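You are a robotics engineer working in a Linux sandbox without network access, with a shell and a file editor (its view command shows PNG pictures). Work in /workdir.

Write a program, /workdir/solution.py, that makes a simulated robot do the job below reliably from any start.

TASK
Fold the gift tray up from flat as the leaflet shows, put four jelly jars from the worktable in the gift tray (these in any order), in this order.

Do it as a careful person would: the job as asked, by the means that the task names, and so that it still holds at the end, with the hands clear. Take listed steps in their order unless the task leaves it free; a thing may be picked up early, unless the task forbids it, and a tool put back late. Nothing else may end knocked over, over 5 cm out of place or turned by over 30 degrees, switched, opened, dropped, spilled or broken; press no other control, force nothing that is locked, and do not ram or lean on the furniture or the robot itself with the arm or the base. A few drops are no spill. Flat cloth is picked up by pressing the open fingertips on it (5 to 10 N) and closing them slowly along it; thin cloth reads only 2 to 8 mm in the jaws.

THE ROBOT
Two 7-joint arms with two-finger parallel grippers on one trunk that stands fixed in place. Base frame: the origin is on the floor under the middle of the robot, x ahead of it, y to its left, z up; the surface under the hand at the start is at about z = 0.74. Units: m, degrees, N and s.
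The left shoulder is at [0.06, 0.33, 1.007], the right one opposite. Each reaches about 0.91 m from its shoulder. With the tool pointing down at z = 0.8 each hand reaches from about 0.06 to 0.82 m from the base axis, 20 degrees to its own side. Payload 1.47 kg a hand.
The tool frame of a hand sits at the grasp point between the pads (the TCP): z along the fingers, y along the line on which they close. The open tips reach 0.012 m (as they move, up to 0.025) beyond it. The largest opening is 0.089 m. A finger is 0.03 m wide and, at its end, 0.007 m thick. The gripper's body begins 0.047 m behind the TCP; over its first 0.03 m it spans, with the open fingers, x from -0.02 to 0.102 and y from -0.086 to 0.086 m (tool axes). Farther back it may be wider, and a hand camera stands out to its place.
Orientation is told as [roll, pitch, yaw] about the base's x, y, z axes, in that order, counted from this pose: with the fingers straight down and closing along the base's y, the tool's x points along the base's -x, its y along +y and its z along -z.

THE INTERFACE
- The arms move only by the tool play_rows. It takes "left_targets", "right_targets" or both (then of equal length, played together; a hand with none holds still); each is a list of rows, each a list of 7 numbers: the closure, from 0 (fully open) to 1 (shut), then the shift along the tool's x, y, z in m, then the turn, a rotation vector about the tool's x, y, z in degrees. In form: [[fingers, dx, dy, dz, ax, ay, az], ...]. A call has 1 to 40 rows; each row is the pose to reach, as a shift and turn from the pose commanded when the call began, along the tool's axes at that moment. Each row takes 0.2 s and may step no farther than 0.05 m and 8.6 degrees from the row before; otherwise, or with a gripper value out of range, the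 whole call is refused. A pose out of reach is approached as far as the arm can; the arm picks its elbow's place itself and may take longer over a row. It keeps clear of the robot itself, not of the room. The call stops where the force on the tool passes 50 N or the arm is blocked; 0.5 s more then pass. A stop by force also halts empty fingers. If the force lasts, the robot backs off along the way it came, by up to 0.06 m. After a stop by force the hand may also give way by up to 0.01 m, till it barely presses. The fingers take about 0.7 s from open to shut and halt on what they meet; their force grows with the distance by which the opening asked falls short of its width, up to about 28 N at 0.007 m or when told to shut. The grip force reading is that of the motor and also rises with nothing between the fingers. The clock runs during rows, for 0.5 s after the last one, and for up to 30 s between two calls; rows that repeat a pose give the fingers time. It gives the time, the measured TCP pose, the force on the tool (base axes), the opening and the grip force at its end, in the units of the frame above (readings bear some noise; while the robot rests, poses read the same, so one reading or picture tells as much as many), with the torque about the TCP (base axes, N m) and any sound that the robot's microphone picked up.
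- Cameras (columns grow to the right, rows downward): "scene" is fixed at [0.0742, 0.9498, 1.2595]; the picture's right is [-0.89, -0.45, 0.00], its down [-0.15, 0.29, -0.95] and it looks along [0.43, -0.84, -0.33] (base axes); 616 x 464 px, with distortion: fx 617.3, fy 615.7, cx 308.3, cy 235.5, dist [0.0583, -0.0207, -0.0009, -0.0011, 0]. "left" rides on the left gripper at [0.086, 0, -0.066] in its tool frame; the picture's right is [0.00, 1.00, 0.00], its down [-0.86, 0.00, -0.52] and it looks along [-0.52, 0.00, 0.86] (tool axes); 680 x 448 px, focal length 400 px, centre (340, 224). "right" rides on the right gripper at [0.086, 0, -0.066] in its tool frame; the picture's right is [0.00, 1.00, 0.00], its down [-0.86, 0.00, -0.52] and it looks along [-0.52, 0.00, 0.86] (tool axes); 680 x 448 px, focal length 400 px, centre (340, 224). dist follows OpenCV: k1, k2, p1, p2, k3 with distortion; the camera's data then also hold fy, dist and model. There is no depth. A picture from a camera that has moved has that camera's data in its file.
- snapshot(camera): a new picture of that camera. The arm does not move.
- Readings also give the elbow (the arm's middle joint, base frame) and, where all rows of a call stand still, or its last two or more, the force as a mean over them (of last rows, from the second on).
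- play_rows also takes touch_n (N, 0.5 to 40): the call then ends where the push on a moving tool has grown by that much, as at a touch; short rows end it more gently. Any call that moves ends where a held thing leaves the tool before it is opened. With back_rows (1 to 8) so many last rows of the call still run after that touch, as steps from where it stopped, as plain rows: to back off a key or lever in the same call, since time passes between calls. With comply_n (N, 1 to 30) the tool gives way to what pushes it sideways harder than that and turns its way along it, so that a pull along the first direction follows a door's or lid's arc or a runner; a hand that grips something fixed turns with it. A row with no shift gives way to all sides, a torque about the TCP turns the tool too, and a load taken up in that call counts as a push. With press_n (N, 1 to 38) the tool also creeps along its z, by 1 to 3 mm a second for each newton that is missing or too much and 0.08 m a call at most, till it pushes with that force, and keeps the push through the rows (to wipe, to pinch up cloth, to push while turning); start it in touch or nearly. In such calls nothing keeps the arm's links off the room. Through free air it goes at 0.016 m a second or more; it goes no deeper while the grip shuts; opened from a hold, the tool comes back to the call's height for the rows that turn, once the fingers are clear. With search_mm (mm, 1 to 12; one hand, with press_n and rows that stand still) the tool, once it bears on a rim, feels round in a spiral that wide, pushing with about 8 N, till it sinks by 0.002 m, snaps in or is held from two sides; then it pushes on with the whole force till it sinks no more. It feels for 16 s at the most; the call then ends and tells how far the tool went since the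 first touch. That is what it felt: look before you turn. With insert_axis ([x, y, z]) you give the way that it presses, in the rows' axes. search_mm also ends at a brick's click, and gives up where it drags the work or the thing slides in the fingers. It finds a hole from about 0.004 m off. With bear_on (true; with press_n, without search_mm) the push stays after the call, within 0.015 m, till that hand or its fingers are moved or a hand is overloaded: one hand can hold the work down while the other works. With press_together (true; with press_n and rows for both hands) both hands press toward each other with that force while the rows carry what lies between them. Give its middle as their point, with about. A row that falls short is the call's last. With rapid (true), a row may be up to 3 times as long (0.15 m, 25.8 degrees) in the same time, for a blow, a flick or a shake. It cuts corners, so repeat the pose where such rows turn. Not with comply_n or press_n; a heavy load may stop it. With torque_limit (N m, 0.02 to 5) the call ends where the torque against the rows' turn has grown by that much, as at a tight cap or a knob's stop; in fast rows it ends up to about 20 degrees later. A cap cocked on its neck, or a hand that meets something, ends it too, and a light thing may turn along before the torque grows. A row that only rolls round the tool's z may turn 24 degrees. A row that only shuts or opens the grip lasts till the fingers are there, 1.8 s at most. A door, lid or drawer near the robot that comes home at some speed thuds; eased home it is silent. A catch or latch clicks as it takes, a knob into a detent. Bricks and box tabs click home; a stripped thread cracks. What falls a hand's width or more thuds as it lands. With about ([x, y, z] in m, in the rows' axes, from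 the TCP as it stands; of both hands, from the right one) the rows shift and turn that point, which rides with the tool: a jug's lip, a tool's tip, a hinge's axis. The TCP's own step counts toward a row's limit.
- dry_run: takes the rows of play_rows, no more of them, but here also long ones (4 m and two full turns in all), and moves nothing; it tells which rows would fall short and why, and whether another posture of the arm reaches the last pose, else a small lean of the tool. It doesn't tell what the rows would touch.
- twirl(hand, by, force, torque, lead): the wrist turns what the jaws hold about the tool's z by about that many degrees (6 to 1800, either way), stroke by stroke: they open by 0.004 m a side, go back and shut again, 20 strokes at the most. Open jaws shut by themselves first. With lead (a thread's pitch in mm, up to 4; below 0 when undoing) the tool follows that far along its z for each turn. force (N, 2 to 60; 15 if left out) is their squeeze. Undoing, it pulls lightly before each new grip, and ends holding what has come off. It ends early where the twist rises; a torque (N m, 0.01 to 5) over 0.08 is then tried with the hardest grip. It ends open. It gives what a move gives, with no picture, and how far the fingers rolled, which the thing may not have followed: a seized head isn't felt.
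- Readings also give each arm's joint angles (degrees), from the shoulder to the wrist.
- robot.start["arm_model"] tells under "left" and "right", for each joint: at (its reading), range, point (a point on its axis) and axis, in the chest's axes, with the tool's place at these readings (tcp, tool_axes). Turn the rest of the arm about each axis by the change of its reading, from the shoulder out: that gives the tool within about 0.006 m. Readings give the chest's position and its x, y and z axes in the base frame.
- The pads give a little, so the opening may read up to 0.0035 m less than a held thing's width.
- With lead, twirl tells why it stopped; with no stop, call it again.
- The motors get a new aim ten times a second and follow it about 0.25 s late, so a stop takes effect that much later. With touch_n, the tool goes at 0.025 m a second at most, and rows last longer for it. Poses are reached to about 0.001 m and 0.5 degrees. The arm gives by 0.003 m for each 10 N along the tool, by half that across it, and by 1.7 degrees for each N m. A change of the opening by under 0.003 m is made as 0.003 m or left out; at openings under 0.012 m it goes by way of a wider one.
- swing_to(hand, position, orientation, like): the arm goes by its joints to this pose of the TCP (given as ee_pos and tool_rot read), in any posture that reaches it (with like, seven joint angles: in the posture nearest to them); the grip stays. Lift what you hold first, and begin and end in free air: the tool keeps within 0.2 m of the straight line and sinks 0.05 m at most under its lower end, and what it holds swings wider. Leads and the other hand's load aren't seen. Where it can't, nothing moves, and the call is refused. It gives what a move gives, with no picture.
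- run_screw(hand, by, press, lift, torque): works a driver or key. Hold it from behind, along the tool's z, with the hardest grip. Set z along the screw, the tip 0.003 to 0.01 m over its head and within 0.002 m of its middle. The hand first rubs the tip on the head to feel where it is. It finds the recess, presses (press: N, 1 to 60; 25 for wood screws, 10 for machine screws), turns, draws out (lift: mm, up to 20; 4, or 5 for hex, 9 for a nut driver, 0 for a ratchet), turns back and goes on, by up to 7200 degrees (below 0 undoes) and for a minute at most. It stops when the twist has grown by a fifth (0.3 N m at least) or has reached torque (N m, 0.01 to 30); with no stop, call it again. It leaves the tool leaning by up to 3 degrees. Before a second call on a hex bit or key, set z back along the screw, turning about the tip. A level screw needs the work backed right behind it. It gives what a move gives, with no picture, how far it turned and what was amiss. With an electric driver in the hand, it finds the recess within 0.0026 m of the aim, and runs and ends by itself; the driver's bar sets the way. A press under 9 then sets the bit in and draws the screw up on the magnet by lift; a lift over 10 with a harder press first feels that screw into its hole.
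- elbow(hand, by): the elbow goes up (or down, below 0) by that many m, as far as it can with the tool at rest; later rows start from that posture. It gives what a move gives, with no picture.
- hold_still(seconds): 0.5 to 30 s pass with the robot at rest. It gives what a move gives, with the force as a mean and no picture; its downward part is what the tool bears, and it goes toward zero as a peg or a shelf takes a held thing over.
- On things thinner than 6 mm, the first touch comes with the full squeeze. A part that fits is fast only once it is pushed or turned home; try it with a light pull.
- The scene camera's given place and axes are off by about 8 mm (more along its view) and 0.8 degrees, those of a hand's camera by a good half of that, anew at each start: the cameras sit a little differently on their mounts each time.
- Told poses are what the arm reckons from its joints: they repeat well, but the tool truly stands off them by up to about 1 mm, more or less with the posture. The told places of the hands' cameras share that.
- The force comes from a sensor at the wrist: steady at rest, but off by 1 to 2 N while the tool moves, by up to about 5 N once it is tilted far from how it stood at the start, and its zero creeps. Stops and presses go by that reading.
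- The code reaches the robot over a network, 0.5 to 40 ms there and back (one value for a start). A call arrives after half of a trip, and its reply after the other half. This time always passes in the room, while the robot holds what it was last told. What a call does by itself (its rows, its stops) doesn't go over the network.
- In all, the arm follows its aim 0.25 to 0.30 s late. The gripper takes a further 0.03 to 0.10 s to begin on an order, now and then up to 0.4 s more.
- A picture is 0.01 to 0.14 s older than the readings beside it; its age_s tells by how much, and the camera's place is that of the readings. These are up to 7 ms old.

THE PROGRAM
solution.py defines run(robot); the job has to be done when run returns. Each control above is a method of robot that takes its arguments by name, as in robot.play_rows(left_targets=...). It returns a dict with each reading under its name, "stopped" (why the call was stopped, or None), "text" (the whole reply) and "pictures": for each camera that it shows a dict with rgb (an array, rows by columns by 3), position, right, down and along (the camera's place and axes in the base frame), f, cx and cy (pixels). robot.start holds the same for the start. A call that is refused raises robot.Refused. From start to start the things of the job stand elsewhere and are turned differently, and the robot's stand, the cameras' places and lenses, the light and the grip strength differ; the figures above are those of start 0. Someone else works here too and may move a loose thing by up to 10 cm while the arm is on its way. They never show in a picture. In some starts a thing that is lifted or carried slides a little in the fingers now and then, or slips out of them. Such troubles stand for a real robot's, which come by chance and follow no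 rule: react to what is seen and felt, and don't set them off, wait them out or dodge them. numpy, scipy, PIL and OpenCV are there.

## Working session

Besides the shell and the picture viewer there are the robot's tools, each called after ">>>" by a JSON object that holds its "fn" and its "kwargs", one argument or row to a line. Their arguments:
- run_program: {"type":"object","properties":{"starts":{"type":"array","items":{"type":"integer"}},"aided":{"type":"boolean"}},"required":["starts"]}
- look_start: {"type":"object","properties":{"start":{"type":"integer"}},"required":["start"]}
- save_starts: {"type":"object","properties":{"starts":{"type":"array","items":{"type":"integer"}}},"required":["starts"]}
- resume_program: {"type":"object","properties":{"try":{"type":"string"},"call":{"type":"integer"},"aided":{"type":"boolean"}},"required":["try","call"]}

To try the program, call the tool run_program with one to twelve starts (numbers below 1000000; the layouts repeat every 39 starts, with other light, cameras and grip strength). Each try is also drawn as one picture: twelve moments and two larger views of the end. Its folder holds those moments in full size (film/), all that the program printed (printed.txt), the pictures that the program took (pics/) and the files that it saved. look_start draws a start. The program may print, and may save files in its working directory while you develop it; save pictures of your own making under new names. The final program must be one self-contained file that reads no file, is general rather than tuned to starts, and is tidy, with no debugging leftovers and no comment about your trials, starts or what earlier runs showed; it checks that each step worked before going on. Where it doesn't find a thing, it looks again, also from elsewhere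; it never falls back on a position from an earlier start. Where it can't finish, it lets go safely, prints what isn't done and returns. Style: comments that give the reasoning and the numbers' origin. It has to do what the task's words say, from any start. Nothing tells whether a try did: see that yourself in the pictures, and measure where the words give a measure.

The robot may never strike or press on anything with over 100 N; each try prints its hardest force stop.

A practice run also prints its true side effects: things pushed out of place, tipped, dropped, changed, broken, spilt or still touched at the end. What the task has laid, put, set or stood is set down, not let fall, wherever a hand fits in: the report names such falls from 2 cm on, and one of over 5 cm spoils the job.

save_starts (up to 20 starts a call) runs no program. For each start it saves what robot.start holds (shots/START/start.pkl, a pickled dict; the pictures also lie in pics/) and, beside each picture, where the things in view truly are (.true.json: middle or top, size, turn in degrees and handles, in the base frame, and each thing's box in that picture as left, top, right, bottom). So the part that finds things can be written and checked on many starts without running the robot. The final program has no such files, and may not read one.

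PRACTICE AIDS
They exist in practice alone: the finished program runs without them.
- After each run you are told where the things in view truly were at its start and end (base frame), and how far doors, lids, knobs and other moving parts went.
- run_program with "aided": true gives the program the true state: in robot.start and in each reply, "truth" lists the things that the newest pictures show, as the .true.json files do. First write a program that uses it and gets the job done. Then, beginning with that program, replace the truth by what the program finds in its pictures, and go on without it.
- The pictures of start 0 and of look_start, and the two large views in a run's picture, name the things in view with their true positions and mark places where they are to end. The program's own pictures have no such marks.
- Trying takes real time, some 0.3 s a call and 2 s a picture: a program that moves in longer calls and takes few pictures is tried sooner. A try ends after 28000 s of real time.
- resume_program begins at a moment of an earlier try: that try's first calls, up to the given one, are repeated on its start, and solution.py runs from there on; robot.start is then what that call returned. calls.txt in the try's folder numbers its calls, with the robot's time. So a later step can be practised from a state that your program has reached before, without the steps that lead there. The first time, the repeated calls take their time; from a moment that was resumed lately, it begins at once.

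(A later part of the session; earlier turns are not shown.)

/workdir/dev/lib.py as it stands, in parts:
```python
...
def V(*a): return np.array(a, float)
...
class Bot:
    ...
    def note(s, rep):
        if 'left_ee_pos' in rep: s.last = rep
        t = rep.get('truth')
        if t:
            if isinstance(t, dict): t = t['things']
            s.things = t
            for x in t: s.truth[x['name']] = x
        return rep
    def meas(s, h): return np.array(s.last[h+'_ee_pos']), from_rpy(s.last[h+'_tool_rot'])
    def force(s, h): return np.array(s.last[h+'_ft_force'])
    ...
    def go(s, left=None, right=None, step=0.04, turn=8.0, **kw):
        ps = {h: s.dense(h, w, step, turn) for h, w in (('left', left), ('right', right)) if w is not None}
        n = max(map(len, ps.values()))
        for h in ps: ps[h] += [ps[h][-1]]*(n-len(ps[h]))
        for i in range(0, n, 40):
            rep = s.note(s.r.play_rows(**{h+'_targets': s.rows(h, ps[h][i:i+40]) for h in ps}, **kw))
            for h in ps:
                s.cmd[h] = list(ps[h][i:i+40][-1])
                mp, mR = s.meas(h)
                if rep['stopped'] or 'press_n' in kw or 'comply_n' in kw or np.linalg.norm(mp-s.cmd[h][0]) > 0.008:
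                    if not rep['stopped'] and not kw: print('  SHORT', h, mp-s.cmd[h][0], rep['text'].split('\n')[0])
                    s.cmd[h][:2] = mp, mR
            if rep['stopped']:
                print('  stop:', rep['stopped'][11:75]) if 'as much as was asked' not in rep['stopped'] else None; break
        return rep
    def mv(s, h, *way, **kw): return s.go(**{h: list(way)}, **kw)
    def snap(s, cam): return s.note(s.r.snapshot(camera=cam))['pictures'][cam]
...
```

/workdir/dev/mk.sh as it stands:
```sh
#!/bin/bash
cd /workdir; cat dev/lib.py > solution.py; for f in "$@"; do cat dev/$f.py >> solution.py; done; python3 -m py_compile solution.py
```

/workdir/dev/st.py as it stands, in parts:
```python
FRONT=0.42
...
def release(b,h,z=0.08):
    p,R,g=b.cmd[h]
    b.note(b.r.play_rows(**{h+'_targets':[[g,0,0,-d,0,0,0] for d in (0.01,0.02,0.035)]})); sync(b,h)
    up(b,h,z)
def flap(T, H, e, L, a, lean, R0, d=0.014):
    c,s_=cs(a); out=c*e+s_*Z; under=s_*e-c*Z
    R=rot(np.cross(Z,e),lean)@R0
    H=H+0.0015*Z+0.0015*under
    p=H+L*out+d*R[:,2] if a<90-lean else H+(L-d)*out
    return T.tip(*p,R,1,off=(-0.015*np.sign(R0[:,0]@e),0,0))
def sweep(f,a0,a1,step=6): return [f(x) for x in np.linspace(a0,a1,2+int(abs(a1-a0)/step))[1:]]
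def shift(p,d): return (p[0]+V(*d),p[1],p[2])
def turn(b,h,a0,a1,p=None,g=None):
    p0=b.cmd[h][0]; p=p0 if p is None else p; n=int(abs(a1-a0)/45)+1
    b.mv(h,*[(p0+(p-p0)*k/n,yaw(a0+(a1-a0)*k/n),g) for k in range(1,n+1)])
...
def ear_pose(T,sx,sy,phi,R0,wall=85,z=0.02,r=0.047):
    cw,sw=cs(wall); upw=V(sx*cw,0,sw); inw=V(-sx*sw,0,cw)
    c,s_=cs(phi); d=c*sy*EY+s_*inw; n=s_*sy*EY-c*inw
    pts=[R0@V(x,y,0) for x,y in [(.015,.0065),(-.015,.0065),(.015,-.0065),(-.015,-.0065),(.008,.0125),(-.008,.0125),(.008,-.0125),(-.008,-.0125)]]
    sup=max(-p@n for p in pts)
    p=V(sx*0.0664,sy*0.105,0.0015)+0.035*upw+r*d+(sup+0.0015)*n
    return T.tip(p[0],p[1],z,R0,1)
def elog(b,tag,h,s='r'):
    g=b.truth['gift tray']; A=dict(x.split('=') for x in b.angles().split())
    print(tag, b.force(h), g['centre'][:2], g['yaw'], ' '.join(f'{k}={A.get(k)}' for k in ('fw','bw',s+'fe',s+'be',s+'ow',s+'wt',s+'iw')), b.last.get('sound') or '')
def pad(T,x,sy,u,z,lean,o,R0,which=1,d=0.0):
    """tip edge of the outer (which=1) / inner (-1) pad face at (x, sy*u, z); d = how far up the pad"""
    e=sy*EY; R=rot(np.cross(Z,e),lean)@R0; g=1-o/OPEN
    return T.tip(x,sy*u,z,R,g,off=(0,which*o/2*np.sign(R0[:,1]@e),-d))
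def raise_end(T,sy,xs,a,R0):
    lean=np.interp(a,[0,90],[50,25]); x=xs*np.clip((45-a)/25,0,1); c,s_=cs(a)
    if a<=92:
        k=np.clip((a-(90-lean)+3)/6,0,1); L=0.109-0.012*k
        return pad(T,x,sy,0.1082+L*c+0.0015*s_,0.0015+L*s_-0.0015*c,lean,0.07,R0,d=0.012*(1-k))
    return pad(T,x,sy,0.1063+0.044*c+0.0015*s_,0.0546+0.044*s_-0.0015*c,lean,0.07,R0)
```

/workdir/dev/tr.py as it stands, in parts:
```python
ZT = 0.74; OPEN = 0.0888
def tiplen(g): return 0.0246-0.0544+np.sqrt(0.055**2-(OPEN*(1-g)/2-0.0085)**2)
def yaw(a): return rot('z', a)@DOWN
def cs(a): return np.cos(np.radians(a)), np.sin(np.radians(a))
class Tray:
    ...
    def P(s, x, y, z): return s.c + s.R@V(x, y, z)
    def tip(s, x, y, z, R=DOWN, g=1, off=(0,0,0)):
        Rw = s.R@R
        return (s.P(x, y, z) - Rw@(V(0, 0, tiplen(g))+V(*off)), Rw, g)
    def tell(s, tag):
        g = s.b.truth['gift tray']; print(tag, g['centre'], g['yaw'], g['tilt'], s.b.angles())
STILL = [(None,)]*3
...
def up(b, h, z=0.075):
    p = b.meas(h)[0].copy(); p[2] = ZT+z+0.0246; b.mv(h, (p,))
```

>>> {"fn": "resume_program", "kwargs": {
  "try": "016_start0",
  "call": 51,
  "aided": true
}}

```text
start 0: the program ran to its end; ended at 135 s after 28 calls; force stops 0; side effects: gift is still touched; picture: runs/021_start0/film.png
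truly, at the start (base frame, m): gift tray middle [0.564, -0.047, 0.741], turned -91.0 degrees; jelly jar middle [0.733, 0.012, 0.768], turned -73.0 degrees; gift tray inside top [0.568, -0.047, 0.743], turned -91.0 degrees; jelly jar middle [0.806, -0.077, 0.768], turned -88.0 degrees; jelly jar middle [0.769, -0.182, 0.768], turned -62.0 degrees; jelly jar middle [0.72, -0.071, 0.768], turned -85.0 degrees; gift tray right front ear middle [0.47, -0.18, 0.741], turned to 0.0 degrees (shut 90.0, open 0.0); gift tray left front ear middle [0.474, 0.089, 0.741], turned to 0.0 degrees (shut 90.0, open 0.0); gift tray left wall top middle [0.567, 0.118, 0.741], turned to 0.0 degrees (shut 90.0, open 0.0); gift tray left outer wall middle [0.566, 0.088, 0.741], turned to 0.0 degrees (shut 90.0, open 0.0); gift tray right wall top middle [0.562, -0.212, 0.741], turned to 0.0 degrees (shut 90.0, open 0.0); gift tray left inner wall middle [0.567, 0.147, 0.741], turned to 0.0 degrees (shut 90.0, open 0.0); gift tray right inner wall middle [0.561, -0.241, 0.741], turned to 0.0 degrees (shut 90.0, open 0.0); gift tray right outer wall middle [0.562, -0.182, 0.741], turned to 0.0 degrees (shut 90.0, open 0.0); gift tray front wall middle [0.471, -0.046, 0.741], turned to 0.0 degrees (shut 90.0, open 0.0); gift tray left back ear middle [0.658, 0.086, 0.741], turned to 0.0 degrees (shut 90.0, open 0.0)
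truly, at the end (base frame, m): gift tray middle [0.467, 0.001, 0.741], turned -90.0 degrees; jelly jar middle [0.733, 0.012, 0.768], turned -73.0 degrees; gift tray inside top [0.471, 0.001, 0.743], turned -90.0 degrees; jelly jar middle [0.806, -0.077, 0.768], turned -88.0 degrees; jelly jar middle [0.769, -0.182, 0.768], turned -62.0 degrees; jelly jar middle [0.72, -0.071, 0.768], turned -85.0 degrees; gift tray left outer wall middle [0.467, 0.136, 0.742], turned to 0.2 degrees (shut 90.0, open 0.0); gift tray right front ear middle [0.43, -0.104, 0.769], turned to 90.7 degrees (shut 90.0, open 0.0); gift tray front wall middle [0.399, 0.0, 0.768], turned to 86.2 degrees (shut 90.0, open 0.0); gift tray left wall top middle [0.466, 0.165, 0.742], turned to -0.0 degrees (shut 90.0, open 0.0); gift tray left front ear middle [0.386, 0.132, 0.766], turned to -23.9 degrees (shut 90.0, open 0.0); gift tray right outer wall middle [0.468, -0.134, 0.742], turned to 0.2 degrees (shut 90.0, open 0.0); gift tray right wall top middle [0.469, -0.164, 0.742], turned to -0.0 degrees (shut 90.0, open 0.0); gift tray left back ear middle [0.556, 0.136, 0.753], turned to 0.1 degrees (shut 90.0, open 0.0); gift tray back wall middle [0.558, 0.001, 0.753], turned to 26.3 degrees (shut 90.0, open 0.0); gift tray right inner wall middle [0.469, -0.194, 0.742], turned to -0.0 degrees (shut 90.0, open 0.0)
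truly, parts that move: gift tray right front ear turns from 90 (shut) to 0 (open) degrees: 0 at the start, -44.8 to 151.5 on the way, 90.7 at the end; gift tray left front ear turns from 90 (shut) to 0 (open) degrees: 0 at the start, -44.8 to 0 on the way, -23.9 at the end; gift tray left wall top turns from 90 (shut) to 0 (open) degrees: 0 at the start, 0 to 0 on the way, -0 at the end; gift tray left outer wall turns from 90 (shut) to 0 (open) degrees: 0 at the start, 0 to 3.7 on the way, 0.2 at the end; gift tray right wall top turns from 90 (shut) to 0 (open) degrees: 0 at the start, 0 to 0 on the way, -0 at the end; gift tray left inner wall turns from 90 (shut) to 0 (open) degrees: 0 at the start, 0 to 0 on the way, -0 at the end; gift tray right inner wall turns from 90 (shut) to 0 (open) degrees: 0 at the start, 0 to 0 on the way, -0 at the end; gift tray right outer wall turns from 90 (shut) to 0 (open) degrees: 0 at the start, 0 to 1.9 on the way, 0.2 at the end
140 [-5.6  0.   6.1] [0.467, 0.001] -90.0 fw=138 bw=26 rfe=-6 rbe=None row=0 rwt=-0 riw=None 
[-0.0013  0.0008  0.0012]
145 [-6.5  0.1  8.2] [0.467, 0.001] -90.0 fw=141 bw=26 rfe=-14 rbe=None row=0 rwt=-0 riw=None 
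[-0.0016  0.0011  0.0019]
150 [-8.2  0.1 10.5] [0.467, 0.001] -90.0 fw=145 bw=26 rfe=-22 rbe=None row=0 rwt=-0 riw=None 
[-0.0017  0.001   0.0028]
155 [-10.   -0.7  12.2] [0.467, 0.001] -90.0 fw=148 bw=26 rfe=-32 rbe=None row=0 rwt=-0 riw=None 
[-0.0021  0.0009  0.004 ]
held [-5.   0.6  8. ] [0.467, 0.001] -90.0 fw=151 bw=26 rfe=-45 rbe=None row=0 rwt=-0 riw=None 
rest [-0.2  0.   0. ] [0.468, 0.001] -90.0 fw=90 bw=26 rfe=-24 rbe=None row=0 rwt=-0 riw=None 
0 [-0.8  0.   0. ] [0.468, 0.001] -90.0 fw=90 bw=26 rfe=-2 rbe=None row=0 rwt=-0 riw=-0 
60 [-0.8 -0.3 -0.3] [0.468, 0.001] -90.0 fw=91 bw=26 rfe=58 rbe=None row=0 rwt=-0 riw=-0 
120 [-0.3 -1.   0. ] [0.468, 0.001] -90.0 fw=91 bw=26 rfe=121 rbe=None row=0 rwt=-0 riw=-0 
152 [ 0.4 -0.5  0.2] [0.468, 0.001] -90.0 fw=87 bw=26 rfe=152 rbe=None row=0 rwt=-0 riw=-0 
held [ 0.2 -0.3  0.2] [0.467, 0.001] -90.0 fw=87 bw=26 rfe=152 rbe=None row=0 rwt=-0 riw=-0 
rest [0.  0.3 0.2] [0.467, 0.001] -90.0 fw=86 bw=26 rfe=91 rbe=None row=0 rwt=-0 riw=-0
```

```bash
cd /workdir
cat > dev/p1.py <<'EOF'
import pickle
LOOKS=[]
class Job:
    def __init__(s,robot):
        s.b=Bot(robot); s.r=robot; s.b.snap('scene'); s.T=Tray(s.b); s.yaw={'left':0,'right':0}; s.front=FRONT
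    def shot(s,cam,tag):
        pic=s.b.snap(cam); LOOKS.append(dict(tag=tag,cam=cam,pic=pic,truth=dict(s.b.truth),things=s.b.things,last={k:v for k,v in s.b.last.items() if k not in('pictures','truth')}))
    def update(s):
        s.b.snap('scene'); s.T.update()
    def park(s,h,a=None,g=1):
        b=s.b; sy=1 if h=='left' else -1
        if b.meas(h)[0][2]<ZT+0.1: up(b,h,0.09)
        p=V(s.front+0.03,s.T.c[1]+sy*0.26,ZT+0.2)
        b.mv(h,(p,yaw(s.yaw[h]),g))
        if a is not None: turn(b,h,s.yaw[h],a); s.yaw[h]=a
    def look(s,h,tag):
        sy=1 if h=='left' else -1; R=yaw(s.yaw[h])
        s.b.mv(h,s.T.tip(0.02*np.sign(R[0,0]),sy*0.11,0.16,R,1)); s.shot(h,tag); s.update()
    def hold(s,h,x,y,g=1,N=35):
        R=yaw(s.yaw[h]); s.b.mv(h,s.T.tip(x,y,0.08,R,g)); hold(s.b,s.T,h,x,y,R,g,N)
    def drag(s,goal):
        b,T=s.b,s.T; R=yaw(180)
        for k in range(5):
            s.update(); T.tell('drag')
            if np.linalg.norm(T.c-goal)<0.006 and abs(T.th)<2: break
            b.mv('left', T.tip(0.02,0,0.03,R,0), T.tip(0.02,0,0.004,R,0))
            b.mv('left', *STILL, press_n=8)
            T.c=goal.copy(); T.R=np.eye(3)
            p=T.tip(0.02,0,0.003,R,0); p[0][2]=b.cmd['left'][0][2]
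            b.mv('left', p, step=0.008, turn=3, press_n=8); release(b,'left',0.02)
    def crease_back(s):
        b,T=s.b,s.T; R=yaw(180)
        s.hold('left',0.092,0.06,0,25); s.look('right','pinned')
        f=lambda a: flap(T,V(0.0664,-0.085,0),-EX,0.186,a,35-a*0.3,R)
        p=f(-3); b.mv('right',shift(p,(-0.015,0,0.08)),shift(p,(-0.015,0,0)),p)
        b.mv('right',*sweep(f,-3,62,4),step=0.02); s.r.hold_still(seconds=10)
        b.mv('right',*sweep(f,62,25,4),step=0.02)
        p=f(25); b.mv('right',shift(p,(-0.02,0,0)),shift(p,(-0.03,0,0.04)))
        release(b,'left',0.05); s.look('right','creased')
    def wall(s,sx):
        b,T=s.b,s.T; R=yaw(s.yaw['right']); s.look('right','prewall')
        f=lambda a: flap(T,V(sx*0.0664,-0.06,0),sx*EX,0.0535,a,max(0,40-a*0.4) if sx<0 else 0,R)
        a0=-10 if sx<0 else 22; p=f(a0)
        b.mv('right',shift(p,(sx*0.015,0,0.08)),shift(p,(sx*0.015,0,0)),p)
        b.mv('right',*sweep(f,a0,100)); s.shot('right','wall100'); s.update()
        b.mv('right',*sweep(f,100,135)); b.go(right=sweep(f,135,155,4),rapid=False); elog(b,'over','right'); s.shot('right','wall150')
        b.note(s.r.hold_still(seconds=25)); elog(b,'held','right')
        b.mv('right',*sweep(f,155,75)); up(b,'right',0.09); s.look('right','wallrest'); elog(b,'rest','right')
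    def ear(s,h,sx):
        b,T=s.b,s.T; sy=1 if h=='left' else -1; R=yaw(s.yaw[h])
        f=lambda a: ear_pose(T,sx,sy,a,R,wall=88)
        p=f(-40); b.mv(h,shift(p,(0,0,0.06)),p); b.mv(h,*sweep(f,-40,150,8)); s.shot(h,'ear150')
        b.note(s.r.hold_still(seconds=20))
        b.mv(h,*sweep(f,150,75,8)); up(b,h,0.08); s.look(h,'ear'); elog(b,'ear',h,h[0])
    def slide(s,h):
        b=s.b
        for k in range(2):
            d=s.front+0.03-s.T.c[0]
            if abs(d)<0.004: break
            p=b.cmd[h][0]; e=0.005*np.sign(d)
            b.mv(h,(p+V(d+e,0,0),),(None,),(None,),(p+V(d,0,0),),(None,),step=0.004,press_n=30,bear_on=True); s.update(); s.T.tell('slid')
    def end(s,h):
        b,T=s.b,s.T; sy=1 if h=='left' else -1; R0=yaw(s.yaw[h]); s.look(h,'preend')
        xs=s.front-T.c[0]-0.025
        f=lambda a: raise_end(T,sy,xs,a,R0)
        p=f(-3); b.mv(h,shift(p,(0,sy*0.015,0.08)),shift(p,(0,sy*0.015,0)),p); last=-3
        for a in (92,130,160,180):
            b.mv(h,*sweep(f,last,a,4)); last=a; s.shot(h,'raise'); elog(b,a,h,h[0])
        b.note(s.r.hold_still(seconds=15))
        b.mv(h,*sweep(f,last,92,6)); p=f(92); b.mv(h,shift(p,(0,sy*0.05,0.02)))
        s.shot(h,'raised'); s.update(); elog(b,'rest',h,h[0])
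    def roll(s,h):
        b,T=s.b,s.T; sy=1 if h=='left' else -1; R0=yaw(s.yaw[h])
        def upper(u,z,lean,o): return pad(T,0,sy,u,z,lean,o,R0,which=-1)
        def lower(u,z,lean,o): return pad(T,0,sy,u,z,lean,o,R0,which=1)
        b.mv(h,upper(0.165,0.088,45,0.055))
        def do(tag,*ps):
            b.go(**{h:list(ps)},step=0.008,turn=4,rapid=False); s.shot(h,'roll'); elog(b,tag+' %.4f %.0f %s'%(b.last[h+'_opening'],b.last[h+'_finger_force'],'click' in b.last['text']),h,h[0])
        do('b',upper(0.125,0.088,45,0.055),upper(0.10,0.089,45,0.055),upper(0.086,0.084,45,0.055),upper(0.075,0.074,45,0.055))
        do('c',lower(0.114,0.036,34,0.051))
        do('d',lower(0.114,0.036,22,0.047))
        do('e',lower(0.114,0.036,10,0.043))
        do('f',lower(0.114,0.034,0,0.040))
        do('g',lower(0.113,0.024,0,0.036))
        do('h',lower(0.112,0.016,0,0.030))
        do('i',lower(0.111,0.015,0,0.022))
        do('j',lower(0.1105,0.015,0,0.015))
        do('k',lower(0.110,0.015,0,0.009),(None,))
        do('l',(None,None,1),(None,))
        do('open',(None,None,0.7),(None,)); up(b,h,0.09); s.look(h,'rolled'); elog(b,'rest',h,h[0])
EOF
cat > dev/r1.py <<'EOF'
def run(robot):
    j=Job(robot); b=j.b
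    try:
        b.go(left=[(V(0.45,0.2,0.95),yaw(90)),(V(0.5,0.15,0.92),yaw(180))], right=[(None,yaw(-90),1),(V(0.42,-0.25,0.92),yaw(-180),1)]); j.yaw=dict(left=180,right=-180)
        j.drag(V(FRONT+0.036,0,ZT)); j.crease_back()
        j.hold('left',0,0.065); j.wall(-1); j.park('right',0); j.wall(1)
        j.ear('right',1); j.ear('right',-1)
        j.slide('left'); j.end('right'); j.roll('right')
    finally: pickle.dump(LOOKS,open('looks.pkl','wb'))
EOF
sed -i 's/lean,0.07,R0/lean,0.05,R0/g' dev/st.py; dev/mk.sh tr st p1 r1
```

```text
(no output)
```

>>> {"fn": "run_program", "kwargs": {
  "starts": [0],
  "aided": true
}}

```text
start 0: the program ran to its end; ended at 278 s after 140 calls; force stops 1, the hardest at 50 N; side effects: gift is still touched; picture: runs/022_start0/film.png
truly, at the start (base frame, m): gift tray middle [0.564, -0.047, 0.741], turned -91.0 degrees; jelly jar middle [0.733, 0.012, 0.768], turned -73.0 degrees; gift tray inside top [0.568, -0.047, 0.743], turned -91.0 degrees; jelly jar middle [0.806, -0.077, 0.768], turned -88.0 degrees; jelly jar middle [0.769, -0.182, 0.768], turned -62.0 degrees; jelly jar middle [0.72, -0.071, 0.768], turned -85.0 degrees; gift tray right front ear middle [0.47, -0.18, 0.741], turned to 0.0 degrees (shut 90.0, open 0.0); gift tray left front ear middle [0.474, 0.089, 0.741], turned to 0.0 degrees (shut 90.0, open 0.0); gift tray left wall top middle [0.567, 0.118, 0.741], turned to 0.0 degrees (shut 90.0, open 0.0); gift tray left outer wall middle [0.566, 0.088, 0.741], turned to 0.0 degrees (shut 90.0, open 0.0); gift tray right wall top middle [0.562, -0.212, 0.741], turned to 0.0 degrees (shut 90.0, open 0.0); gift tray left inner wall middle [0.567, 0.147, 0.741], turned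 to 0.0 degrees (shut 90.0, open 0.0); gift tray right inner wall middle [0.561, -0.241, 0.741], turned to 0.0 degrees (shut 90.0, open 0.0); gift tray right outer wall middle [0.562, -0.182, 0.741], turned to 0.0 degrees (shut 90.0, open 0.0); gift tray front wall middle [0.471, -0.046, 0.741], turned to 0.0 degrees (shut 90.0, open 0.0); gift tray left back ear middle [0.658, 0.086, 0.741], turned to 0.0 degrees (shut 90.0, open 0.0)
truly, at the end (base frame, m): gift tray middle [0.45, 0.009, 0.741], turned -87.0 degrees; jelly jar middle [0.733, 0.012, 0.768], turned -73.0 degrees; gift tray inside top [0.454, 0.01, 0.743], turned -87.0 degrees; jelly jar middle [0.806, -0.077, 0.768], turned -88.0 degrees; jelly jar middle [0.769, -0.182, 0.768], turned -62.0 degrees; jelly jar middle [0.72, -0.071, 0.768], turned -85.0 degrees; gift tray left outer wall middle [0.444, 0.144, 0.742], turned to 0.0 degrees (shut 90.0, open 0.0); gift tray front wall middle [0.381, 0.006, 0.768], turned to 84.2 degrees (shut 90.0, open 0.0); gift tray back wall middle [0.52, 0.013, 0.768], turned to 82.0 degrees (shut 90.0, open 0.0); gift tray left front ear middle [0.367, 0.139, 0.766], turned to -15.6 degrees (shut 90.0, open 0.0); gift tray left back ear middle [0.519, 0.147, 0.766], turned to -9.7 degrees (shut 90.0, open 0.0); gift tray left wall top middle [0.442, 0.174, 0.742], turned to -0.0 degrees (shut 90.0, open 0.0); gift tray left inner wall middle [0.441, 0.203, 0.742], turned to -0.0 degrees (shut 90.0, open 0.0); gift tray right front ear middle [0.416, -0.098, 0.77], turned to 88.8 degrees (shut 90.0, open 0.0); gift tray right back ear middle [0.496, -0.095, 0.771], turned to 87.5 degrees (shut 90.0, open 0.0); gift tray right outer wall middle [0.457, -0.125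, 0.742], turned to 0.0 degrees (shut 90.0, open 0.0)
truly, parts that move: gift tray right front ear turns from 90 (shut) to 0 (open) degrees: 0 at the start, -31.4 to 150 on the way, 88.8 at the end; gift tray left front ear turns from 90 (shut) to 0 (open) degrees: 0 at the start, -31.4 to 0 on the way, -15.6 at the end; gift tray left wall top turns from 90 (shut) to 0 (open) degrees: 0 at the start, 0 to 0 on the way, -0 at the end; gift tray left outer wall turns from 90 (shut) to 0 (open) degrees: 0 at the start, 0 to 3.9 on the way, 0 at the end; gift tray right wall top turns from 90 (shut) to 0 (open) degrees: 0 at the start, 0 to 0 on the way, 0 at the end; gift tray left inner wall turns from 90 (shut) to 0 (open) degrees: 0 at the start, 0 to 0 on the way, -0 at the end; gift tray right inner wall turns from 90 (shut) to 0 (open) degrees: 0 at the start, 0 to 0 on the way, -0 at the end; gift tray right outer wall turns from 90 (shut) to 0 (open) degrees: 0 at the start, 0 to 1.1 on the way, 0 at the end
0.466, -0.002] -88.0 fw=88 bw=140 rfe=-16 rbe=-11 row=0 rwt=-0 riw=-0 
held [ 2.4 -1.1 10.5] [0.466, -0.002] -88.0 fw=88 bw=144 rfe=-16 rbe=-21 row=0 rwt=-0 riw=-0 
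  SHORT right [-0.0045 -0.0008 -0.01  ] t: 146.5
rest [-0.2  0.1  0. ] [0.466, -0.002] -88.0 fw=88 bw=86 rfe=-16 rbe=-10 row=0 rwt=-0 riw=-0 
ear [0.1 0.2 0. ] [0.466, -0.002] -88.0 fw=88 bw=82 rfe=-16 rbe=88 row=0 rwt=-0 riw=-0 
ear [ 0.   0.1 -0.3] [0.466, -0.002] -88.0 fw=84 bw=82 rfe=89 rbe=88 row=-0 rwt=0 riw=-0 
slid [0.454, -0.001, 0.741] -87.0 0 bw=82 fw=84 lbe=-10 lfe=-16 liw=-0 low=0 lwt=-0 rbe=87 rfe=89 riw=-0 row=0 rwt=0
slid [0.45, -0.001, 0.741] -87.0 0 bw=82 fw=84 lbe=-10 lfe=-16 liw=-0 low=0 lwt=-0 rbe=87 rfe=89 riw=-0 row=0 rwt=0
  stop: row 10 (right hand): the force on the tool passed its limit at 5
92 [-0.1  0.  -0.1] [0.45, 0.01] -87.0 fw=84 bw=82 rfe=89 rbe=87 row=0 rwt=0 riw=0 
130 [ 0.  -0.4 -0.3] [0.45, 0.01] -87.0 fw=84 bw=82 rfe=89 rbe=87 row=0 rwt=0 riw=0 
160 [ 0.1  0.  -0.2] [0.45, 0.01] -87.0 fw=84 bw=82 rfe=89 rbe=87 row=0 rwt=0 riw=0 
180 [ 0.3  0.1 -0.2] [0.45, 0.01] -87.0 fw=84 bw=82 rfe=89 rbe=87 row=0 rwt=-0 riw=0 
rest [-0.3  0.2 -0.2] [0.45, 0.01] -87.0 fw=84 bw=82 rfe=89 rbe=87 row=0 rwt=0 riw=0 
b 0.0552 0 False [0.1 0.  0. ] [0.45, 0.01] -87.0 fw=84 bw=82 rfe=89 rbe=87 row=0 rwt=-0 riw=-0 
c 0.0512 0 False [ 0.   0.  -0.2] [0.45, 0.01] -87.0 fw=84 bw=82 rfe=89 rbe=87 row=0 rwt=-0 riw=-0 
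d 0.0473 0 False [-0.3 -0.3 -0.2] [0.45, 0.01] -87.0 fw=84 bw=82 rfe=89 rbe=87 row=0 rwt=-0 riw=-0 
e 0.0432 0 False [-0.4 -0.1 -0.1] [0.45, 0.01] -87.0 fw=84 bw=82 rfe=89 rbe=87 row=0 rwt=-0 riw=-0 
f 0.0404 0 False [ 0.  -0.3 -0.2] [0.45, 0.01] -87.0 fw=84 bw=82 rfe=89 rbe=87 row=0 rwt=0 riw=-0 
g 0.0364 0 False [-0.1 -0.1 -0.3] [0.45, 0.01] -87.0 fw=84 bw=82 rfe=89 rbe=87 row=0 rwt=0 riw=-0 
h 0.0304 0 False [ 0.  -0.2 -0.3] [0.45, 0.01] -87.0 fw=84 bw=82 rfe=89 rbe=87 row=0 rwt=0 riw=-0 
i 0.0221 0 False [-0.1 -0.1 -0.2] [0.45, 0.01] -87.0 fw=84 bw=82 rfe=89 rbe=87 row=0 rwt=0 riw=-0 
j 0.0151 0 False [ 0.1 -0.1 -0.3] [0.45, 0.01] -87.0 fw=84 bw=82 rfe=89 rbe=88 row=0 rwt=0 riw=-0 
k 0.0084 0 False [-0.2 -0.3  0. ] [0.45, 0.01] -87.0 fw=84 bw=82 rfe=89 rbe=88 row=0 rwt=0 riw=-0 
l 0.0032 26 False [ 0.1  0.9 -0.2] [0.45, 0.009] -87.0 fw=84 bw=82 rfe=89 rbe=89 row=0 rwt=0 riw=-0 
open 0.0268 0 False [ 0.  -0.3 -0.4] [0.45, 0.009] -87.0 fw=84 bw=82 rfe=89 rbe=88 row=0 rwt=0 riw=-0 
rest [-0.2 -0.2 -0.1] [0.45, 0.009] -87.0 fw=84 bw=82 rfe=89 rbe=88 row=0 rwt=0 riw=-0
```

```bash
cd /workdir; grep -n "" runs/022_start0/calls.txt | sed -n 78,104p | cut -d: -f2 | tr '\n' ';'; head -c 1500 runs/022_start0/printed.txt; ls runs/022_start0
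```

```text
78 183.1 s play_rows;79 185.0 s play_rows;80 185.0 s snapshot;81 185.1 s snapshot;82 187.6 s play_rows;83 192.9 s play_rows;84 192.9 s snapshot;85 213.4 s hold_still;86 216.0 s play_rows;87 216.9 s play_rows;88 218.0 s play_rows;89 218.0 s snapshot;90 218.1 s snapshot;91 220.8 s play_rows;92 220.8 s snapshot;93 223.0 s play_rows;94 223.0 s snapshot;95 223.7 s play_rows;96 223.8 s snapshot;97 223.8 s snapshot;98 226.5 s play_rows;99 231.9 s play_rows;100 231.9 s snapshot;101 234.4 s play_rows;102 234.4 s snapshot;103 236.6 s play_rows;104 236.6 s snapshot;drag [0.564, -0.047, 0.741] -91.0 0 fw=0 lbe=0 lfe=0 liw=0 low=0 lwt=0 rfe=0 riw=0 row=0 rwt=0
drag [0.463, -0.006, 0.741] -90.0 0 bw=0 fw=0 lbe=0 lfe=0 liw=0 low=0 lwt=-0 rbe=0 rfe=0 riw=0 row=0 rwt=-0
drag [0.457, -0.002, 0.741] -90.0 0 bw=0 fw=0 lbe=0 lfe=0 liw=0 low=0 lwt=-0 rbe=0 rfe=0 riw=0 row=0 rwt=-0
hold [-8.3  4.5 23.7] -> [-3.5  2.  24.2] [ 1.4 -0.8 -0.3]
hold [-12.3   6.8  35.3] -> [-3.5  3.2 33.8] [ 1.1 -0.5 -0.2]
over [-11.6  -1.8  13.3] [0.466, -0.001] -88.0 fw=145 bw=27 rfe=-21 rbe=0 row=0 rwt=-0 riw=-0 
held [-7.1 -0.8  9.4] [0.467, -0.001] -88.0 fw=148 bw=27 rfe=-31 rbe=0 row=0 rwt=-0 riw=-0 
rest [-0.1  0.3 -0.1] [0.467, -0.001] -88.0 fw=88 bw=27 rfe=-16 rbe=0 row=0 rwt=-0 riw=-0 
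over [ 3.2 -1.4 12.2] [0.466, -0.002] -88.0 fw=88 bw=140 rfe=-16 rbe=-11 row=0 rwt=-0 riw=-0 
held [ 2.4 -1.1 10.5] [0.466, -0.002] -88.0 fw=88 bw=144 rfe=-16 rbe=-21 row=0 rwt=-0 riw=-0 
  SHORT right [-0.0045 -0.0008 -0.01  ] t: 146.5
rest [-0.2  0.1  0. ] [0.466, -0.002] -88.0 fw=88 bw=86 rfe=-16 rbe=-10 row=0 rwt=-0 riw=-0 
ear [0.1 0.2 0. ] [0.466, -0.002] -88.0 fw=88 bw=82 rfe=-16 rbe=88 row=0 rwt=-0 riw=-0 
ear [ 0.   0.1 -0.3] [0.466, -0.002] -88.0 fw=84 bw=82 rfe=89 rbe=88 row=-0 rwt=0 riw=-0 
slid [0.454, -0.001, 0.741] -87.0 0 bw=82 fw=84 lbe=-10 lfe=-16 liw=-0 low=0 lwt=-0 rbe=87 rfe=89 riw=-0 row=0 rwt=0
slid [0.45, -0.001, 0.741] -87.0 0 bw=82 fw=84 lbe=-10 lfe=-16 liw=-0 low=0 lwt=-0 rbe=87 rfe=89 riw=-0 row=0 rwt=0
  stop: row 10 (right hand): the force on the toocalls.txt
film
film.png
looks.pkl
pics
printed.txt
solution.py
```

```bash
cd /workdir; cat > dev/e14.py <<'EOF'
def run(robot):
    j=Job(robot); b=j.b; T=j.T; j.yaw=dict(left=180,right=0); h='right'; sy=-1; R0=yaw(0); O=OPEN
    b.mv(h,pad(T,0,sy,0.225,0.06,8,O,R0),pad(T,0,sy,0.225,0.005,8,O,R0))
    r=b.mv(h,pad(T,0,sy,0.225,-0.004,8,O,R0),step=0.001,touch_n=2); print(r['text']); print(list(r))
    def where():
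        p,R=b.meas(h); q=T.R.T@(p+R@V(0,O/2*np.sign(R0[1,1]*sy),tiplen(0))-T.c); return q[1]*sy,q[2]
    u,z0=where(); print('table',u,z0,b.force(h))
    b.mv(h,pad(T,0,sy,0.210,z0,8,O,R0),step=0.001,touch_n=2.5); u0,z=where(); print('edge',u0,z,b.force(h))
    def f(a,inter):
        c,s_=cs(a); L=u0-0.1082-inter
        return pad(T,0,sy,0.1082+L*c,z0+L*s_,np.interp(a,[0,4,25,90],[8,8,35,25]),O,R0,d=0)
    b.go(right=[f(0,0.003),(None,)],rapid=False); elog(b,'pre',h)
    last=0
    for a in (2,4,8,12,16,20,25,30,40):
        b.go(right=sweep(lambda x:f(x,np.interp(x,[0,15,40],[0.003,0.005,0.008])),last,a,2),rapid=False); last=a; b.snap(h); elog(b,a,h)
    r=robot.dry_run(right_targets=[[0,0,0,-0.3,0,0,0],[0,-0.9,0,-0.3,0,0,0]]); print(r['text'], list(r))
    b.mv(h,(V(0.45,-0.3,0.95),R0)); r=b.mv(h,(V(0.95,-0.35,1.0),R0)); print(r['text'][:400], r['stopped'], [k for k in r if 'left' not in k and 'right_' not in k])
EOF
dev/mk.sh tr st p1 e14
```

```text
(no output)
```

>>> {"fn": "resume_program", "kwargs": {
  "try": "022_start0",
  "call": 88,
  "aided": true
}}

```text
start 0: the program ran to its end; ended at 240 s after 26 calls; force stops 0; side effects: tower leaflet was pushed out of place; gift is still touched; picture: runs/023_start0/film.png
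truly, at the start (base frame, m): gift tray middle [0.564, -0.047, 0.741], turned -91.0 degrees; jelly jar middle [0.733, 0.012, 0.768], turned -73.0 degrees; gift tray inside top [0.568, -0.047, 0.743], turned -91.0 degrees; jelly jar middle [0.806, -0.077, 0.768], turned -88.0 degrees; jelly jar middle [0.769, -0.182, 0.768], turned -62.0 degrees; jelly jar middle [0.72, -0.071, 0.768], turned -85.0 degrees; gift tray right front ear middle [0.47, -0.18, 0.741], turned to 0.0 degrees (shut 90.0, open 0.0); gift tray left front ear middle [0.474, 0.089, 0.741], turned to 0.0 degrees (shut 90.0, open 0.0); gift tray left wall top middle [0.567, 0.118, 0.741], turned to 0.0 degrees (shut 90.0, open 0.0); gift tray left outer wall middle [0.566, 0.088, 0.741], turned to 0.0 degrees (shut 90.0, open 0.0); gift tray right wall top middle [0.562, -0.212, 0.741], turned to 0.0 degrees (shut 90.0, open 0.0); gift tray left inner wall middle [0.567, 0.147, 0.741], turned to 0.0 degrees (shut 90.0, open 0.0); gift tray right inner wall middle [0.561, -0.241, 0.741], turned to 0.0 degrees (shut 90.0, open 0.0); gift tray right outer wall middle [0.562, -0.182, 0.741], turned to 0.0 degrees (shut 90.0, open 0.0); gift tray front wall middle [0.471, -0.046, 0.741], turned to 0.0 degrees (shut 90.0, open 0.0); gift tray left back ear middle [0.658, 0.086, 0.741], turned to 0.0 degrees (shut 90.0, open 0.0)
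truly, at the end (base frame, m): gift tray middle [0.466, -0.002, 0.741], turned -88.0 degrees; jelly jar middle [0.733, 0.012, 0.768], turned -73.0 degrees; gift tray inside top [0.47, -0.002, 0.743], turned -88.0 degrees; jelly jar middle [0.806, -0.077, 0.768], turned -88.0 degrees; jelly jar middle [0.769, -0.182, 0.768], turned -62.0 degrees; jelly jar middle [0.72, -0.071, 0.768], turned -85.0 degrees; gift tray left outer wall middle [0.461, 0.133, 0.742], turned to 0.2 degrees (shut 90.0, open 0.0); gift tray front wall middle [0.397, -0.005, 0.768], turned to 84.2 degrees (shut 90.0, open 0.0); gift tray back wall middle [0.536, 0.001, 0.768], turned to 82.0 degrees (shut 90.0, open 0.0); gift tray left back ear middle [0.535, 0.135, 0.766], turned to -9.7 degrees (shut 90.0, open 0.0); gift tray left front ear middle [0.384, 0.128, 0.766], turned to -15.6 degrees (shut 90.0, open 0.0); gift tray left wall top middle [0.459, 0.163, 0.742], turned to -0.0 degrees (shut 90.0, open 0.0); gift tray left inner wall middle [0.458, 0.192, 0.742], turned to -0.0 degrees (shut 90.0, open 0.0); gift tray right front ear middle [0.431, -0.109, 0.77], turned to 89.0 degrees (shut 90.0, open 0.0); gift tray right back ear middle [0.511, -0.106, 0.771], turned to 87.4 degrees (shut 90.0, open 0.0); gift tray right outer wall middle [0.471, -0.137, 0.742], turned to 0.9 degrees (shut 90.0, open 0.0)
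truly, parts that move: gift tray right front ear turns from 90 (shut) to 0 (open) degrees: 0 at the start, -31.4 to 150 on the way, 89 at the end; gift tray left front ear turns from 90 (shut) to 0 (open) degrees: 0 at the start, -31.4 to 0 on the way, -15.6 at the end; gift tray left wall top turns from 90 (shut) to 0 (open) degrees: 0 at the start, 0 to 0 on the way, -0 at the end; gift tray left outer wall turns from 90 (shut) to 0 (open) degrees: 0 at the start, 0 to 3.9 on the way, 0.2 at the end; gift tray right wall top turns from 90 (shut) to 0 (open) degrees: 0 at the start, -0.4 to 9.2 on the way, -0.4 at the end; gift tray left inner wall turns from 90 (shut) to 0 (open) degrees: 0 at the start, 0 to 0 on the way, -0 at the end; gift tray right inner wall turns from 90 (shut) to 0 (open) degrees: 0 at the start, -0.3 to 8.4 on the way, -0.3 at the end; gift tray right outer wall turns from 90 (shut) to 0 (open) degrees: 0 at the start, 0 to 10.8 on the way, 0.9 at the end
 row 4 (right hand): the force on the tool changed by as much as was asked; the commanded pose now lies on the row's line, as far along as the tool got
['stopped', 'text', 't', 'left_ee_pos', 'left_tool_rot', 'left_ft_force', 'left_still pressing with', 'left_wrist_torque', 'left_opening', 'left_finger_force', 'left_joint angles', 'left_elbow', 'right_ee_pos', 'right_tool_rot', 'right_ft_force', 'right_wrist_torque', 'right_opening', 'right_finger_force', 'right_joint angles', 'right_elbow', "right joints allow a turn about the tool's z of", 'chest position', 'chest axes', 'stopped in row 4 (right hand)', 'truth', 'pictures']
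table 0.22392502091473182 0.0013947673519854042 [0.2 0.6 0.7]
edge 0.22030643877983158 0.0015947947755161618 [-0.2 -0.1 -0.2]
pre [ 0.4 -1.  -0.1] [0.466, -0.002] -88.0 fw=84 bw=82 rfe=89 rbe=88 row=0 rwt=-0 riw=-0 
2 [-0.1 -2.6 -0.4] [0.466, -0.002] -88.0 fw=84 bw=82 rfe=89 rbe=88 row=1 rwt=1 riw=0 
4 [-0.4 -2.7 -0.5] [0.466, -0.002] -88.0 fw=84 bw=82 rfe=89 rbe=88 row=3 rwt=2 riw=1 
8 [-0.1 -3.5  0. ] [0.466, -0.002] -88.0 fw=84 bw=82 rfe=89 rbe=88 row=5 rwt=4 riw=3 
12 [ 0.  -3.6  0.3] [0.466, -0.002] -88.0 fw=84 bw=82 rfe=89 rbe=88 row=6 rwt=5 riw=5 
16 [-0.3 -3.4  0.1] [0.466, -0.002] -88.0 fw=84 bw=82 rfe=89 rbe=87 row=9 rwt=7 riw=7 
20 [-1.  -3.7  0.3] [0.466, -0.002] -88.0 fw=84 bw=82 rfe=89 rbe=87 row=11 rwt=9 riw=8 
25 [ 0.   0.  -0.1] [0.466, -0.002] -88.0 fw=84 bw=82 rfe=89 rbe=87 row=1 rwt=-0 riw=-0 
30 [-0.2  0.5  0.4] [0.466, -0.002] -88.0 fw=84 bw=82 rfe=89 rbe=87 row=1 rwt=-0 riw=-0 
40 [0.1 0.2 0. ] [0.466, -0.002] -88.0 fw=84 bw=82 rfe=89 rbe=87 row=1 rwt=-0 riw=-0 
right hand would fall short: row 2 (row 2: the arm is stretched; short by 0.678 m and 0.0 degrees; no clear posture reaches the last pose from here) ['stopped', 'text', 'right hand would fall short', 'truth', 'pictures']
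  SHORT right [-0.2045  0.0187 -0.0211] t: 239.5
t: 239.5
left_ee_pos: [0.4632, 0.0626, 0.7669]
left_tool_rot: [0.9, 1.0, 179.0]
left_ft_force: [0.3, 0.5, 34.4]
left_still pressing with: 35
left_wrist_torque: [0.04, 0.37, 0.03]
left_opening: 0.0
left_finger_force: 22.2
left_joint angles: [25.2, 21.5, 8.1, 126.7, -5.3, 30.8, 36.2]
left_elbow: [0.198, 0.2567, 1.2611]
right_ee_pos: [0.7455, -0.3313, 0.9789]
right_tool_rot: [0.1, 0.0, -0.4]
right_ft None ['stopped', 'text', 't', 'right hand out of reach, approached as far as the arm can', "right joints allow a turn about the tool's z of", 'chest position', 'chest axes', 'truth', 'pictures']
```

```bash
cd /workdir; cat runs/023_start0/printed.txt
```

```text
t: 221.4
left_ee_pos: [0.4632, 0.0625, 0.7669]
left_tool_rot: [0.9, 1.0, 179.0]
left_ft_force: [0.1, 0.8, 34.6]
left_still pressing with: 35
left_wrist_torque: [0.06, 0.36, 0.01]
left_opening: 0.0
left_finger_force: 21.7
left_joint angles: [25.2, 21.5, 8.1, 126.7, -5.3, 30.8, 36.2]
left_elbow: [0.198, 0.2567, 1.2611]
right_ee_pos: [0.4732, -0.1835, 0.7594]
right_tool_rot: [8.1, 0.0, 2.3]
right_ft_force: [0.2, 0.6, 0.7]
right_wrist_torque: [-0.05, -0.03, 0.03]
right_opening: 0.0888
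right_finger_force: 0.1
right_joint angles: [6.1, 16.4, 11.2, 137.2, 11.1, 25.1, -175.5]
right_elbow: [0.19, -0.3059, 1.273]
right joints allow a turn about the tool's z of: [360.0, -50.0]
chest position: [-0.0007, -0.0001, 1.007]
chest axes: [[1.0, 0.0, 0.0005], [0.0, 1.0, 0.0], [-0.0005, 0.0, 1.0]]
stopped in row 4 (right hand): the force on the tool changed by as much as was asked; the commanded pose now lies on the row's line, as far along as the tool got
['stopped', 'text', 't', 'left_ee_pos', 'left_tool_rot', 'left_ft_force', 'left_still pressing with', 'left_wrist_torque', 'left_opening', 'left_finger_force', 'left_joint angles', 'left_elbow', 'right_ee_pos', 'right_tool_rot', 'right_ft_force', 'right_wrist_torque', 'right_opening', 'right_finger_force', 'right_joint angles', 'right_elbow', "right joints allow a turn about the tool's z of", 'chest position', 'chest axes', 'stopped in row 4 (right hand)', 'truth', 'pictures']
table 0.22392502091473182 0.0013947673519854042 [0.2 0.6 0.7]
edge 0.22030643877983158 0.0015947947755161618 [-0.2 -0.1 -0.2]
pre [ 0.4 -1.  -0.1] [0.466, -0.002] -88.0 fw=84 bw=82 rfe=89 rbe=88 row=0 rwt=-0 riw=-0 
2 [-0.1 -2.6 -0.4] [0.466, -0.002] -88.0 fw=84 bw=82 rfe=89 rbe=88 row=1 rwt=1 riw=0 
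4 [-0.4 -2.7 -0.5] [0.466, -0.002] -88.0 fw=84 bw=82 rfe=89 rbe=88 row=3 rwt=2 riw=1 
8 [-0.1 -3.5  0. ] [0.466, -0.002] -88.0 fw=84 bw=82 rfe=89 rbe=88 row=5 rwt=4 riw=3 
12 [ 0.  -3.6  0.3] [0.466, -0.002] -88.0 fw=84 bw=82 rfe=89 rbe=88 row=6 rwt=5 riw=5 
16 [-0.3 -3.4  0.1] [0.466, -0.002] -88.0 fw=84 bw=82 rfe=89 rbe=87 row=9 rwt=7 riw=7 
20 [-1.  -3.7  0.3] [0.466, -0.002] -88.0 fw=84 bw=82 rfe=89 rbe=87 row=11 rwt=9 riw=8 
25 [ 0.   0.  -0.1] [0.466, -0.002] -88.0 fw=84 bw=82 rfe=89 rbe=87 row=1 rwt=-0 riw=-0 
30 [-0.2  0.5  0.4] [0.466, -0.002] -88.0 fw=84 bw=82 rfe=89 rbe=87 row=1 rwt=-0 riw=-0 
40 [0.1 0.2 0. ] [0.466, -0.002] -88.0 fw=84 bw=82 rfe=89 rbe=87 row=1 rwt=-0 riw=-0 
right hand would fall short: row 2 (row 2: the arm is stretched; short by 0.678 m and 0.0 degrees; no clear posture reaches the last pose from here) ['stopped', 'text', 'right hand would fall short', 'truth', 'pictures']
  SHORT right [-0.2045  0.0187 -0.0211] t: 239.5
t: 239.5
left_ee_pos: [0.4632, 0.0626, 0.7669]
left_tool_rot: [0.9, 1.0, 179.0]
left_ft_force: [0.3, 0.5, 34.4]
left_still pressing with: 35
left_wrist_torque: [0.04, 0.37, 0.03]
left_opening: 0.0
left_finger_force: 22.2
left_joint angles: [25.2, 21.5, 8.1, 126.7, -5.3, 30.8, 36.2]
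left_elbow: [0.198, 0.2567, 1.2611]
right_ee_pos: [0.7455, -0.3313, 0.9789]
right_tool_rot: [0.1, 0.0, -0.4]
right_ft None ['stopped', 'text', 't', 'right hand out of reach, approached as far as the arm can', "right joints allow a turn about the tool's z of", 'chest position', 'chest axes', 'truth', 'pictures']
```

```bash
cd /workdir
python3 - <<'EOF'
s=open('dev/lib.py').read()
old=s[s.index("                mp, mR = s.meas(h)"):s.index("            if rep['stopped']:")]
new="""                mp, mR = s.meas(h)
                odd = [k for k in rep if k.startswith(h+' hand')]
                if odd: print('  SHORT', odd, mp-s.cmd[h][0])
                elif not rep['stopped'] and 'press_n' not in kw and np.linalg.norm(mp-s.cmd[h][0]) > 0.008: print('  OFF', h, mp-s.cmd[h][0], s.force(h), [k for k in rep if ' ' in k and '_' not in k][2:])
                if rep['stopped'] or 'press_n' in kw or odd or np.linalg.norm(s.force(h)) < 2.5 and np.linalg.norm(mp-s.cmd[h][0]) > 0.004:
                    s.cmd[h][:2] = mp, mR
"""
open('dev/lib.py','w').write(s.replace(old,new))
s=open('dev/st.py').read()
old=s[s.index("def raise_end"):]
new='''def raise_end(T,sy,xs,a,R0):
    lean=np.interp(a,[0,90],[45,25]); x=xs*np.clip((45-a)/25,0,1); c,s_=cs(a); o=OPEN if a<=92 else 0.06
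    if a<=92:
        k=np.clip((a-(90-lean)+3)/6,0,1); L=0.109-0.012*k
        return pad(T,x,sy,0.1082+L*c+0.0015*s_,0.0015+L*s_-0.0015*c,lean,o,R0,d=0.012*(1-k))
    return pad(T,x,sy,0.1073+0.044*c+0.0015*s_,0.0546+0.044*s_-0.0015*c,lean,o,R0)
'''
open('dev/st.py','w').write(s.replace(old,new).replace("o=OPEN if a<=92 else 0.06","o=np.interp(a,[30,80],[OPEN,0.05])"))
s=open('dev/p1.py').read()
old=s[s.index("    def drag(s,goal):"):s.index("    def crease_back")]
new='''    def drag(s,h,goal,tol=0.005,atol=1.5):
        b,T=s.b,s.T; R=yaw(s.yaw[h])
        for k in range(6):
            s.update(); T.tell('drag')
            if abs(T.c[0]-goal[0])<tol and abs(T.c[1]-goal[1])<0.03 and abs(T.th)<atol: break
            b.mv(h, T.tip(0.015,0,0.075,R,0), T.tip(0.015,0,0.004,R,0))
            b.mv(h, *STILL, press_n=8)
            T.c=goal.copy(); T.R=np.eye(3)
            p=T.tip(0.015,0,0.003,R,0); p[0][2]=b.cmd[h][0][2]
            b.mv(h, p, step=0.006, turn=2, press_n=8); release(b,h,0.07)
'''
s=s.replace(old,new)
old=s[s.index("        b.mv('right',*sweep(f,100,135))"):s.index("        b.note(s.r.hold_still(seconds=25))")]
new='''        b.mv('right',*sweep(f,100,135)); cmd=135
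        def felt():
            p,Rm=b.meas('right'); q=T.R.T@(p+Rm@V(-0.015*np.sign(R[0,0]*sx),0,tiplen(1))-T.c)
            u,z=sx*q[0]-0.0664,q[2]-0.0015; return np.degrees(np.arctan2(z,u)+np.arcsin(0.0015/np.hypot(u,z)))
        for k in range(6):
            miss=150-felt()
            if miss<0.7: break
            new=cmd+min(10,miss*1.3); b.mv('right',*sweep(f,cmd,new,3)); cmd=new
        elog(b,'over %.0f felt %.1f'%(cmd,felt()),'right'); s.shot('right','wall150')
'''
s=s.replace(old,new).replace("*sweep(f,155,75)","*sweep(f,cmd,75)")
old=s[s.index("    def slide"):s.index("    def end")]
s=s.replace(old,"")
s=s.replace("xs=s.front-T.c[0]-0.025","xs=(s.front-0.023-T.P(0,sy*0.217,0)[0]); print('overhang',xs+0.023+0.06)")
s=s.replace("b.mv(h,shift(p,(0,sy*0.015,0.08)),shift(p,(0,sy*0.015,0)),p); last=-3","b.mv(h,shift(p,(0,sy*0.015,0.08)),shift(p,(0,sy*0.015,0.03))); b.mv(h,shift(p,(0,sy*0.015,0)),p,touch_n=8); last=-3")
open('dev/p1.py','w').write(s)
EOF
cat > dev/r1.py <<'EOF'
def run(robot):
    j=Job(robot); b=j.b
    try:
        b.go(left=[(V(0.45,0.2,0.95),yaw(90)),(V(0.5,0.15,0.92),yaw(180))], right=[(None,yaw(-90),1),(V(0.42,-0.25,0.92),yaw(-180),1)]); j.yaw=dict(left=180,right=-180)
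        j.drag('left',V(FRONT+0.036,0,ZT)); j.crease_back()
        j.hold('left',0,0.065); j.wall(-1); j.park('right',0); j.wall(1)
        j.ear('right',1); j.ear('right',-1)
        j.park('right'); release(b,'left'); j.drag('left',V(FRONT+0.028,0,ZT),0.004,1.2); j.hold('left',0.005,0.06)
        j.end('right'); j.roll('right')
    finally: pickle.dump(LOOKS,open('looks.pkl','wb'))
EOF
dev/mk.sh tr st p1 r1
```

```text
(no output)
```

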